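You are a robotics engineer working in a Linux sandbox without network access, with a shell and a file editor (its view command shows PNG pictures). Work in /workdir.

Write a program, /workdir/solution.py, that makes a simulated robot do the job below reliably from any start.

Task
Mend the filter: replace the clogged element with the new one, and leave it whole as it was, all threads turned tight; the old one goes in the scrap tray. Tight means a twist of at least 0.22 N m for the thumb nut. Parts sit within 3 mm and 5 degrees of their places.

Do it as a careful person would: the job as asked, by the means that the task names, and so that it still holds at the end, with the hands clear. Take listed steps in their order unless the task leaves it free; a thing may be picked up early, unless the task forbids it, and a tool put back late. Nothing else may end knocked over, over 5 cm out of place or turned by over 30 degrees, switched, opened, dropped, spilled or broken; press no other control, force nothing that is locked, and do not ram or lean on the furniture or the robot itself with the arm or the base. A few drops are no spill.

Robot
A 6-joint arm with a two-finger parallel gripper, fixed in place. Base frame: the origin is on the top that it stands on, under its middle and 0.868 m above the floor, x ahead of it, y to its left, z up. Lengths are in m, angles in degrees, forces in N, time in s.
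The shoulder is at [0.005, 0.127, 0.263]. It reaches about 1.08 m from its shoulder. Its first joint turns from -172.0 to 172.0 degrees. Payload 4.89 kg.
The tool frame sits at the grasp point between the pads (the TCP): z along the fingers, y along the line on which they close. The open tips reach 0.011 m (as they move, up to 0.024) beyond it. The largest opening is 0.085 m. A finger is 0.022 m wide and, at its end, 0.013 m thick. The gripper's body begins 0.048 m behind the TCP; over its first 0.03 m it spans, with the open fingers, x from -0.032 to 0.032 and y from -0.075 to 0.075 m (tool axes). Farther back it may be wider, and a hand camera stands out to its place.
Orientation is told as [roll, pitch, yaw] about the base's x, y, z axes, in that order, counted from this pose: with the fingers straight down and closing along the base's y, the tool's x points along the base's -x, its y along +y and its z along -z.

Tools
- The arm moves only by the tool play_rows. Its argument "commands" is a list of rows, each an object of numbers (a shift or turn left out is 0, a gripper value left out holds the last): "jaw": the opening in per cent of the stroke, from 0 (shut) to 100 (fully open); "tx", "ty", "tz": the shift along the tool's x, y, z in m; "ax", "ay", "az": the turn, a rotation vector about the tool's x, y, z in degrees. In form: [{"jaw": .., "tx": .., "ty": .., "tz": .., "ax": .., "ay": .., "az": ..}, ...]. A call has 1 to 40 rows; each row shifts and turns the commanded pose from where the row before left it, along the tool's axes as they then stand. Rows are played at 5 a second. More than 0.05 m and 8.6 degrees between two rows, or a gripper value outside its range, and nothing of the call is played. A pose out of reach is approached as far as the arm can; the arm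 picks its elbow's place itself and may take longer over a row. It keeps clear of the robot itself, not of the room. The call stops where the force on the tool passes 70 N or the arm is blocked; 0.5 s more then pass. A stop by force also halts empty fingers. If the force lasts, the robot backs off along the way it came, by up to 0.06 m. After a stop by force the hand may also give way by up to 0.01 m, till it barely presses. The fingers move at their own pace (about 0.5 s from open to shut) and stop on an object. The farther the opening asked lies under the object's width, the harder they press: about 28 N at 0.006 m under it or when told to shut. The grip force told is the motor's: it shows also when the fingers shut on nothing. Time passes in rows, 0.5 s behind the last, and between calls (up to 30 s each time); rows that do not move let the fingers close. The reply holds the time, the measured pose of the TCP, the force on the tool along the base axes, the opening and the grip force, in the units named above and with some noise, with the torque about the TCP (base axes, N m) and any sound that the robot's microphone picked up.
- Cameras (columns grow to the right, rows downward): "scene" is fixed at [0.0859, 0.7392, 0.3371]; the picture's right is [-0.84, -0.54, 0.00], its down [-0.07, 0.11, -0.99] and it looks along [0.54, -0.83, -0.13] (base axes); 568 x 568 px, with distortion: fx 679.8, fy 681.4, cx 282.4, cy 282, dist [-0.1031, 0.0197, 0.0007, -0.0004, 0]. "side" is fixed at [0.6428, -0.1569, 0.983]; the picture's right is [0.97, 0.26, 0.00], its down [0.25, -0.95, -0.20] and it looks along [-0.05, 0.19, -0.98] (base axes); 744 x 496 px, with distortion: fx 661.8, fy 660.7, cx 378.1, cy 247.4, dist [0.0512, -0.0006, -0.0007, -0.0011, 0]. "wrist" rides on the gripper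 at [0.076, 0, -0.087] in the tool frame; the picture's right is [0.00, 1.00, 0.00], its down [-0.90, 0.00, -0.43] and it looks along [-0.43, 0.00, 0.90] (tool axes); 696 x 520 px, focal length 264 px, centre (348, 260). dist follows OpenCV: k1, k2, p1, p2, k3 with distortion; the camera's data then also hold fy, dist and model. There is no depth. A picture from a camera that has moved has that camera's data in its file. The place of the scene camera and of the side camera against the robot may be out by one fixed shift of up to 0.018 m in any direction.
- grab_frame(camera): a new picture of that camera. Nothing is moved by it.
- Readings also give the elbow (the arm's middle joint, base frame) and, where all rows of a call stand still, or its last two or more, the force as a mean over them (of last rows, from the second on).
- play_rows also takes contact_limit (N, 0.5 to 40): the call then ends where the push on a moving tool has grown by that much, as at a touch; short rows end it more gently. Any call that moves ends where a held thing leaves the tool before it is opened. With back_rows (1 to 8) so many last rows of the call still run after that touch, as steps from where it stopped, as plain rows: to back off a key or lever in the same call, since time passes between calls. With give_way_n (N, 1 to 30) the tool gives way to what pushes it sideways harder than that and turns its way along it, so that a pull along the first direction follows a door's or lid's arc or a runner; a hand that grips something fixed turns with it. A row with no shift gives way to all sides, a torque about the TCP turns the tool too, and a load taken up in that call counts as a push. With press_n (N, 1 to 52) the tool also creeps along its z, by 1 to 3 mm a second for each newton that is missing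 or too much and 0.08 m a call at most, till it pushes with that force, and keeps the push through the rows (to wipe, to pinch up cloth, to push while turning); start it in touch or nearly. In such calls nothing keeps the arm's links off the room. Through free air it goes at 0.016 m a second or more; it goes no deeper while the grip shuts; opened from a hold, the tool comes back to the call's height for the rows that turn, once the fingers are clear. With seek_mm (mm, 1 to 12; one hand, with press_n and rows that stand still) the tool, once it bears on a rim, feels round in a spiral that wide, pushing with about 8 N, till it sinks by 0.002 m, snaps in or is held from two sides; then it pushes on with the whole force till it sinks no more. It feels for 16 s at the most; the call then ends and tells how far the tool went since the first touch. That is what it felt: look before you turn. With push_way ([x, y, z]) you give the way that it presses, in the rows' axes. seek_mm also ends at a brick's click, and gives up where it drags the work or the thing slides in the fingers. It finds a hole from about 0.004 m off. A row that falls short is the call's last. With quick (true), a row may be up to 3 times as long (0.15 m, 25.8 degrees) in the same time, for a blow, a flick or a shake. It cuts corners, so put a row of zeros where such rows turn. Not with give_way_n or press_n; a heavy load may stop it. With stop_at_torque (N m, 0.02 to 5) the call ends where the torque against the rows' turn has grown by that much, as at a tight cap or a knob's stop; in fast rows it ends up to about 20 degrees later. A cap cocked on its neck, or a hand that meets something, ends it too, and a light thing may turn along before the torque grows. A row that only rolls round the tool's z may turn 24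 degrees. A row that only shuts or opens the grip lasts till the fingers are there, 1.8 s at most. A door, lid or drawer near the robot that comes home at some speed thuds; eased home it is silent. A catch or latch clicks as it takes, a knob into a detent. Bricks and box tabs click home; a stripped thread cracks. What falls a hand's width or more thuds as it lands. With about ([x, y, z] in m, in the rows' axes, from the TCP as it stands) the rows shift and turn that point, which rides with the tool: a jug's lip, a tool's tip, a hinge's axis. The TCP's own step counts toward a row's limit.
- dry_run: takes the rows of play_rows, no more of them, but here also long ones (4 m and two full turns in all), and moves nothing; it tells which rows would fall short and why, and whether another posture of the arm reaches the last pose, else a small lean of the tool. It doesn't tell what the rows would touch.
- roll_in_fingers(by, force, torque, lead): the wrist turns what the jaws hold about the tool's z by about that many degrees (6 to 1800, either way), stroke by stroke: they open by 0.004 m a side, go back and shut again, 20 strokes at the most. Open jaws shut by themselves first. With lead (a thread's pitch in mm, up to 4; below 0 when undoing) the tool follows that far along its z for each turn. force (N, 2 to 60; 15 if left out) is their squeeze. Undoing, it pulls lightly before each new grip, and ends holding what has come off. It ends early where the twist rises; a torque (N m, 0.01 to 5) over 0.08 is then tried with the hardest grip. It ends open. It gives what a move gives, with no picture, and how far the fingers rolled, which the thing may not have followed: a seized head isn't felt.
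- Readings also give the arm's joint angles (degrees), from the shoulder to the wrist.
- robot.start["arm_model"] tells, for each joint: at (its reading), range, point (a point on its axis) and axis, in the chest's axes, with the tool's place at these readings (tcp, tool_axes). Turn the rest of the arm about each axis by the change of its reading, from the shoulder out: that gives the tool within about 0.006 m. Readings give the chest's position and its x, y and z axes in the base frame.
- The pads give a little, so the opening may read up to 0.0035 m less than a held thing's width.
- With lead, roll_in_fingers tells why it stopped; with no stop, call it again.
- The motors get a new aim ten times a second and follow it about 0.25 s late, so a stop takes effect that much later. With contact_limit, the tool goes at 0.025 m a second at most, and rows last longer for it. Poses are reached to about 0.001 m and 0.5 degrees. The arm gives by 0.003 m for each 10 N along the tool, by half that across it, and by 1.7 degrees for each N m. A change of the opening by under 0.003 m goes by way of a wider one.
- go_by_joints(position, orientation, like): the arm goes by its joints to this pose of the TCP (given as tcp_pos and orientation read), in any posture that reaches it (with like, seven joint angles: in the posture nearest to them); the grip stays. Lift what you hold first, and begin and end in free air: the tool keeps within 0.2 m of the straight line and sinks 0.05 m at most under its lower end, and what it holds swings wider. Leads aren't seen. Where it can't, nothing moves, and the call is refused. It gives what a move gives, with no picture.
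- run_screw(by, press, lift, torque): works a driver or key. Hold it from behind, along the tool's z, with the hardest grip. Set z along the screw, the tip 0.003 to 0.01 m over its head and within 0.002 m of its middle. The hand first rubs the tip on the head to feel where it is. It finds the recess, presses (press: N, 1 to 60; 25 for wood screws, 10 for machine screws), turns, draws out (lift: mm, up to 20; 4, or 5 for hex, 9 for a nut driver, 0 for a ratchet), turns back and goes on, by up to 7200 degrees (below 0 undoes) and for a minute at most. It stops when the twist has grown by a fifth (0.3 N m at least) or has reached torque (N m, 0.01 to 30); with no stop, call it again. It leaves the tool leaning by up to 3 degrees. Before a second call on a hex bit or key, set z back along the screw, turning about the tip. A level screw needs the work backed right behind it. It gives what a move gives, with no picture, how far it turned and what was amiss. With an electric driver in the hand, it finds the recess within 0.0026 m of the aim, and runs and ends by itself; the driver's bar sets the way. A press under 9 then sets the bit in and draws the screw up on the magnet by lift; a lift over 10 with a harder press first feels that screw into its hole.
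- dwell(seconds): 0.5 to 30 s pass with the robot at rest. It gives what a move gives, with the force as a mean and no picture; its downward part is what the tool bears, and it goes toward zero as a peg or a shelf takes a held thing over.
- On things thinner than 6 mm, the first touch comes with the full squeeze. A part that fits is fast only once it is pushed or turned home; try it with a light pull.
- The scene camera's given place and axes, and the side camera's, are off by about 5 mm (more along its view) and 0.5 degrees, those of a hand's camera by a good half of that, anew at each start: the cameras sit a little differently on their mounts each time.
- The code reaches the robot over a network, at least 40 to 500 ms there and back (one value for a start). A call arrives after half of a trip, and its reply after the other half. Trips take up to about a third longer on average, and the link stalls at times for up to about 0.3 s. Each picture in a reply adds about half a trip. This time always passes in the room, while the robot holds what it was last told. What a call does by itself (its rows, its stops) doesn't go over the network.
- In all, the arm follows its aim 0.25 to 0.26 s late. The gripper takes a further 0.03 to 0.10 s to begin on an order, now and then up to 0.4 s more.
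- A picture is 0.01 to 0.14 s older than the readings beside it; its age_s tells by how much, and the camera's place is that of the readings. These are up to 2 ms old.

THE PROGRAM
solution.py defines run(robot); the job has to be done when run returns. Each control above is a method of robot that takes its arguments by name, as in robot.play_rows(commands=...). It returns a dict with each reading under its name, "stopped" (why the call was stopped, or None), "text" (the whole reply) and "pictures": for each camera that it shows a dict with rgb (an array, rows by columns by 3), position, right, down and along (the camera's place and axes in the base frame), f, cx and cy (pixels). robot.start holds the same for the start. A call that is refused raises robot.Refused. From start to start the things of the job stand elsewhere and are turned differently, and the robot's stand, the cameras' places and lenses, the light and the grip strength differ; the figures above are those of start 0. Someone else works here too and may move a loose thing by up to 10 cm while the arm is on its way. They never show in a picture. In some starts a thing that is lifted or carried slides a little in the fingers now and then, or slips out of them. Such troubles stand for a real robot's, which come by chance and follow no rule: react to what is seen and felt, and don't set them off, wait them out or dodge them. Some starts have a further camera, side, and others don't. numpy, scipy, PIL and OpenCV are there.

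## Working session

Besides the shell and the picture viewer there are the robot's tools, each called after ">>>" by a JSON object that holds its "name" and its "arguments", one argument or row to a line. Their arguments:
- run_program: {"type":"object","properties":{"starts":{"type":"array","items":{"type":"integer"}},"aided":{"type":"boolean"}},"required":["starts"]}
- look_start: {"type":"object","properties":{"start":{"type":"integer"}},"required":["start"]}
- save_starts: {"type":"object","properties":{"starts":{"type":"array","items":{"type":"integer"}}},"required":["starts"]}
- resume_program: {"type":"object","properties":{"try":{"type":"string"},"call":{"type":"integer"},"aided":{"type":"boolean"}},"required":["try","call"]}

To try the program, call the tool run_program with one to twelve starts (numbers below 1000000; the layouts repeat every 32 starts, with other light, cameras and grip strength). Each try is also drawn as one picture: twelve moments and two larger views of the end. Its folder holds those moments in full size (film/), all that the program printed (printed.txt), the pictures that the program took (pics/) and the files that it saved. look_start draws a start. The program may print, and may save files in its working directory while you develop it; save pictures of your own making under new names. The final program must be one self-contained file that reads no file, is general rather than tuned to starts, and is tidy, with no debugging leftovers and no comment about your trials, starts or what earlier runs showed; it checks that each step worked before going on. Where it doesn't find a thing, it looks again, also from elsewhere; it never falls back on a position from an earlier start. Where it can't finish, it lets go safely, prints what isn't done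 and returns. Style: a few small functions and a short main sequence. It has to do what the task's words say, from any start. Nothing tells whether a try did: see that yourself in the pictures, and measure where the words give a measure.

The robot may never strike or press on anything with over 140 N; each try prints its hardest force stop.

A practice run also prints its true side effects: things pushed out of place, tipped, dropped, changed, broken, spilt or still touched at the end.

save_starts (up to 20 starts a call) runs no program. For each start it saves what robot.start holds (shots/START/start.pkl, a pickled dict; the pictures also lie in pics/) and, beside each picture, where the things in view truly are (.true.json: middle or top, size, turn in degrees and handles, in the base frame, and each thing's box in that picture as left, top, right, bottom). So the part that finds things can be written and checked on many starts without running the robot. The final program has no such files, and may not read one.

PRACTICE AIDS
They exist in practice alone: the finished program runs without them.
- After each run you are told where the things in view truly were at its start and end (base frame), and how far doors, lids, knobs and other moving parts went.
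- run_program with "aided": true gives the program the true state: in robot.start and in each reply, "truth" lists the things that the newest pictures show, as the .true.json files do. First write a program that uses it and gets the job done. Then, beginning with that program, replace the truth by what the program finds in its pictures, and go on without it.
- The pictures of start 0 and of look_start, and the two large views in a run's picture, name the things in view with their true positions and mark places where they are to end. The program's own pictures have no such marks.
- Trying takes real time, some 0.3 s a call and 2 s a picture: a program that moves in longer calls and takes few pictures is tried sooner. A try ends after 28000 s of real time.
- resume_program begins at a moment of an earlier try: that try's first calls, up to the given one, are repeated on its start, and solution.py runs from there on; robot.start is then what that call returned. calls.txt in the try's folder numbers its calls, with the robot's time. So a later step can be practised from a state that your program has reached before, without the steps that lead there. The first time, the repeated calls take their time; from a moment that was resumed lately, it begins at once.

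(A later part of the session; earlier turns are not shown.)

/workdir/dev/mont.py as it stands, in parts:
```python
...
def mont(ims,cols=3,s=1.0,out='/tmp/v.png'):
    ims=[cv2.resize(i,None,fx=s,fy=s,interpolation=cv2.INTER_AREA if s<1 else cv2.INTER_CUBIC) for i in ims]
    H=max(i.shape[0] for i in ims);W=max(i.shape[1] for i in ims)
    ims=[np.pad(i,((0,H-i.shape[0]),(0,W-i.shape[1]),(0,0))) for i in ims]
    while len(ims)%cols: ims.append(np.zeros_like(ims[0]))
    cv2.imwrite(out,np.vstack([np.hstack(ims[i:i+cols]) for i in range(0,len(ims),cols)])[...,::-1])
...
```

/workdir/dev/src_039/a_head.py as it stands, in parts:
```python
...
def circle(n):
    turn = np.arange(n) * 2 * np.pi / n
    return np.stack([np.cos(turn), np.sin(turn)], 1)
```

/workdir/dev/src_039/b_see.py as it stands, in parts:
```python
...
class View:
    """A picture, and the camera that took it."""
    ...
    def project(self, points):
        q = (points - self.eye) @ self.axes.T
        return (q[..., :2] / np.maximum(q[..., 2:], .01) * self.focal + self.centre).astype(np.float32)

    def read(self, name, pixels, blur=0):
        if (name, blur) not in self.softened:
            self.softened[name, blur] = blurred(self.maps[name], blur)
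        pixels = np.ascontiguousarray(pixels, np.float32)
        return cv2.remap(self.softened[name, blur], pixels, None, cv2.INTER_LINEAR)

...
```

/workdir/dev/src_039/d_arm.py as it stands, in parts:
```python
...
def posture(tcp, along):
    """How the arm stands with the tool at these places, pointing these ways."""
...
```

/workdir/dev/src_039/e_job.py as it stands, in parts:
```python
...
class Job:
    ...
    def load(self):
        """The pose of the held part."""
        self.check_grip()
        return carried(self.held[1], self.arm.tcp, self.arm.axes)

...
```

View /workdir/runs/039_start204/film.png

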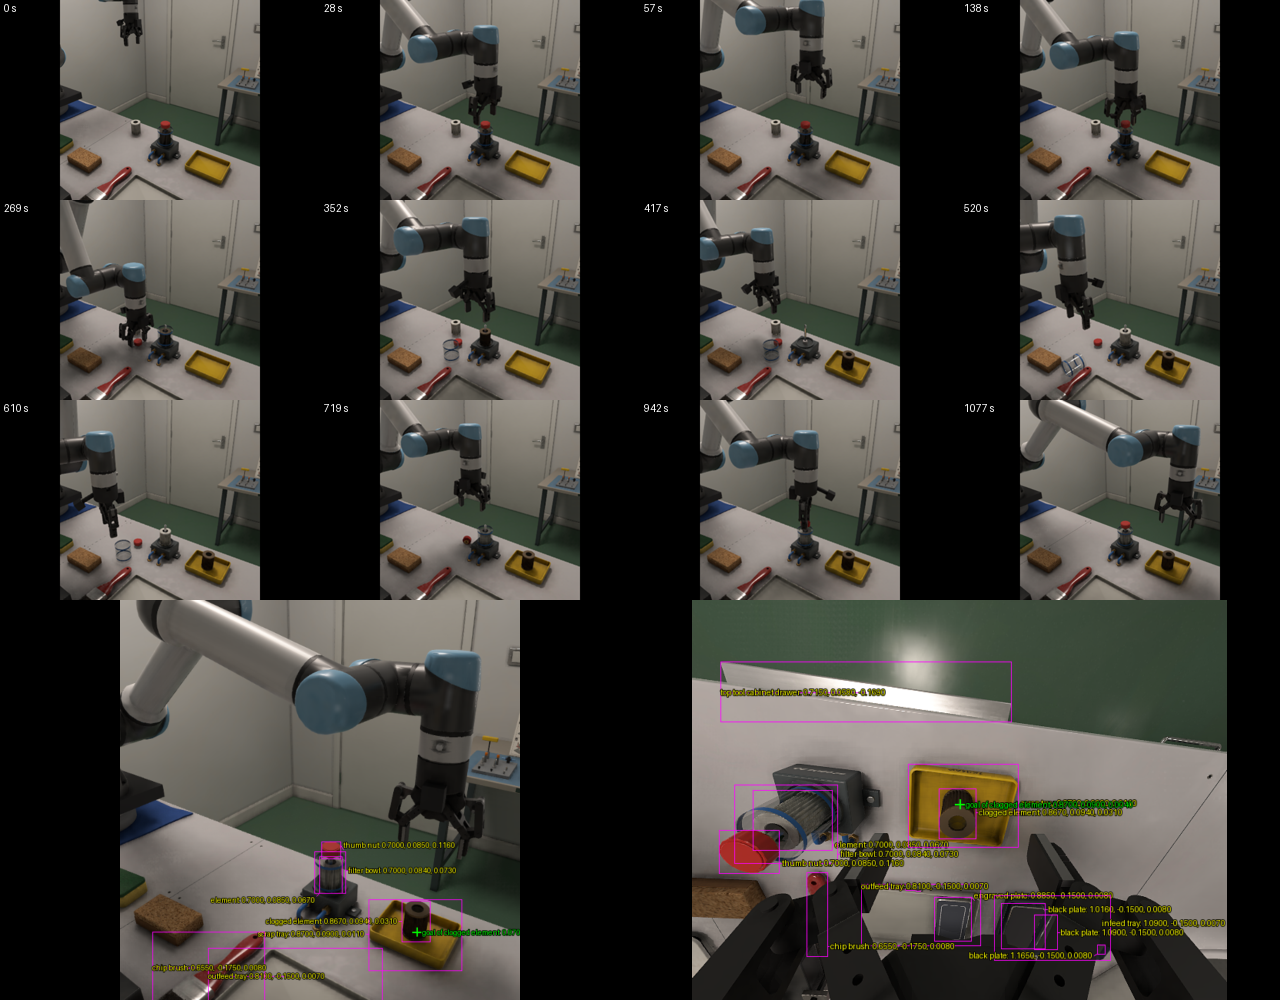

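```bash
cd /workdir && python3 - <<'E'
import json,glob,numpy as np
from PIL import Image
ns=[148,150,153,155,158,167,169,173,178,185,188,191]
W=Image.new('RGB',(696*3,520*4))
for i,n in enumerate(ns):
    j=json.load(open(f'runs/039_start204/pics/{n:03d}_wrist.json'))
    print(n,{k:(np.round(v,3).tolist() if isinstance(v,list) else v) for k,v in j.items() if k in('position','along','time','age_s','right')})
    W.paste(Image.open(f'runs/039_start204/pics/{n:03d}_wrist.png'),(696*(i%3),520*(i//3)))
W.resize((1566,1560)).save('/tmp/m.png')
E
```

```text
148 {'position': [0.607, -0.082, 0.383], 'right': [-0.936, 0.353, 0.001], 'along': [0.151, 0.403, -0.902], 'age_s': 0.027}
150 {'position': [0.65, 0.141, 0.384], 'right': [1.0, -0.01, 0.002], 'along': [-0.002, -0.43, -0.903], 'age_s': 0.046}
153 {'position': [0.642, 0.009, 0.274], 'right': [0.97, -0.243, -0.004], 'along': [-0.108, -0.417, -0.903], 'age_s': 0.029}
155 {'position': [0.55, -0.197, 0.225], 'right': [-0.829, 0.56, -0.001], 'along': [0.244, 0.359, -0.901], 'age_s': 0.035}
158 {'position': [0.612, -0.139, 0.207], 'right': [0.991, -0.133, -0.007], 'along': [0.049, 0.409, -0.911], 'age_s': 0.019}
167 {'position': [0.647, 0.014, 0.228], 'right': [0.971, -0.24, 0.001], 'along': [-0.102, -0.414, -0.904], 'age_s': 0.017}
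169 {'position': [0.554, -0.196, 0.226], 'right': [-0.829, 0.559, -0.001], 'along': [0.242, 0.358, -0.902], 'age_s': 0.016}
173 {'position': [0.616, -0.112, 0.211], 'right': [0.99, -0.144, -0.006], 'along': [0.032, 0.255, -0.966], 'age_s': 0.038}
178 {'position': [0.484, 0.037, 0.102], 'right': [0.496, 0.868, 0.005], 'along': [0.841, -0.479, -0.252], 'age_s': 0.033}
185 {'position': [0.611, 0.086, 0.231], 'right': [0.991, -0.135, -0.003], 'along': [-0.061, -0.427, -0.902], 'age_s': 0.035}
188 {'position': [0.542, -0.132, 0.231], 'right': [-0.886, 0.464, 0.002], 'along': [0.196, 0.379, -0.904], 'age_s': 0.047}
191 {'position': [0.521, -0.011, 0.191], 'right': [0.26, 0.966, 0.0], 'along': [0.411, -0.11, -0.905], 'age_s': 0.017}
```

View /tmp/m.png

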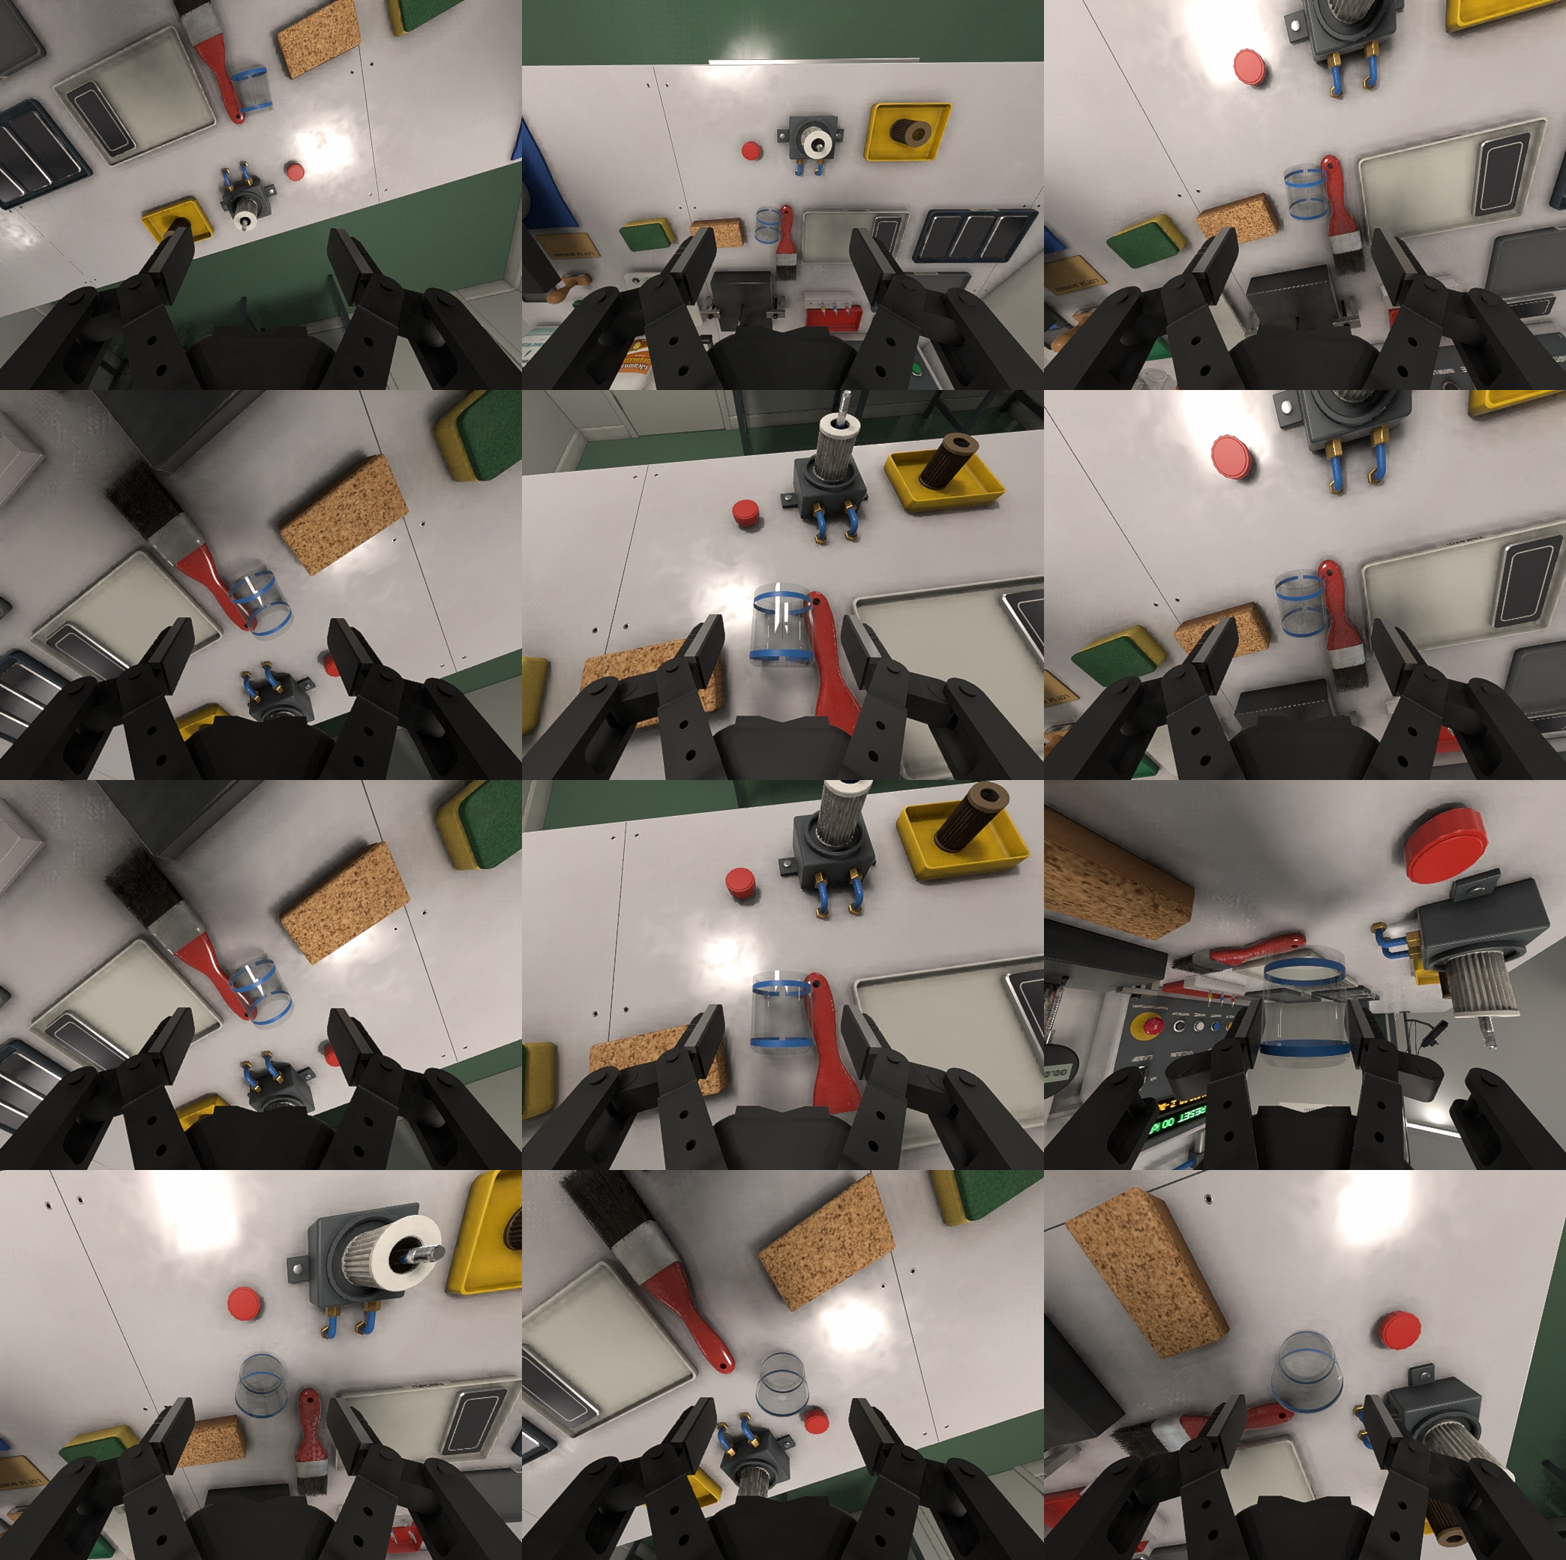

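```bash
cd /workdir && cat > solution.py <<'E'
def run(robot):
    print(robot.start['text'])
    for cam in ('scene', 'side', 'wrist'):
        robot.grab_frame(camera=cam)
E
```

```text
(no output)
```

>>> {"name": "resume_program", "arguments": {
  "try": "039_start204",
  "call": 136
}}

```text
start 204: the program ran to its end; ended at 559 s after 3 calls; force stops 0; side effects: none; picture: runs/040_start204/film.png
truly, at the start (base frame, m): element middle [0.526, 0.123, 0.027], turned 106.0 degrees; filter bowl middle [0.7, 0.085, 0.073], turned 180.0 degrees; thumb nut middle [0.7, 0.085, 0.116], turned 180.0 degrees; clogged element middle [0.7, 0.085, 0.067], turned 180.0 degrees; scrap tray top [0.87, 0.09, 0.004], turned 180.0 degrees
truly, at the end (base frame, m): element middle [0.699, 0.085, 0.067], turned 106.0 degrees; filter bowl middle [0.615, -0.061, 0.028], turned 174.0 degrees; thumb nut middle [0.589, 0.063, 0.011], turned 165.0 degrees; clogged element middle [0.867, 0.095, 0.031], turned 180.0 degrees; scrap tray top [0.87, 0.09, 0.004], turned 180.0 degrees; chip brush middle [0.655, -0.175, 0.008], turned -90.0 degrees; sanding block middle [0.5, -0.13, 0.015], turned -176.0 degrees; outfeed tray middle [0.81, -0.15, 0.007], turned 180.0 degrees; sponge middle [0.34, -0.13, 0.016]; engraved plate middle [0.885, -0.15, 0.008], turned -179.0 degrees; top tool cabinet drawer middle [0.715, 0.058, -0.169], slid to 0.0 (shut 0.0, open 0.375); scrap tray middle [0.87, 0.09, 0.011], turned 180.0 degrees; black plate middle [1.016, -0.15, 0.008], turned -180.0 degrees
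truly, parts that move: top tool cabinet drawer slides from 0 (shut) to 375 (open) mm: 0 at the start, 0 to 0 on the way, 0 at the end; second tool cabinet drawer slides from 0 (shut) to 375 (open) mm: 0 at the start, 0 to 0 on the way, 0 at the end; third tool cabinet drawer slides from 0 (shut) to 375 (open) mm: 0 at the start, 0 to 0 on the way, 0 at the end
time: 557.2
tcp_pos: [0.61, -0.1173, 0.0526]
orientation: [2.4, 50.5, -97.3]
force: [-0.4, 0.2, 0.0]
ft_torque: [0.01, -0.01, -0.02]
finger_gap: 0.0764
grip_force: 0.1
joint angles: [-43.2, 40.8, 0.0, 104.9, 112.2, 49.6, 42.6]
elbow: [0.2674, -0.1868, 0.5844]
joints allow a turn about the tool's z of: [130.0, -210.0]
the wrist leant on something, up to 76 N
chest position: [-0.0001, 0.0001, 0.2638]
chest axes: [[1.0, -0.0001, 0.0], [0.0001, 1.0, -0.0001], [0.0, 0.0001, 1.0]]
hardest press of base, trunk or arm so far: 74 N
stops so far: 1
stopped in row 10: the arm was blocked (hand on something outside); the commanded pose is now the measured one
```

```bash
cd /workdir && cp dev/final_039.py solution.py && ls runs | tail -2
```

```text
039_start213
040_start204
```

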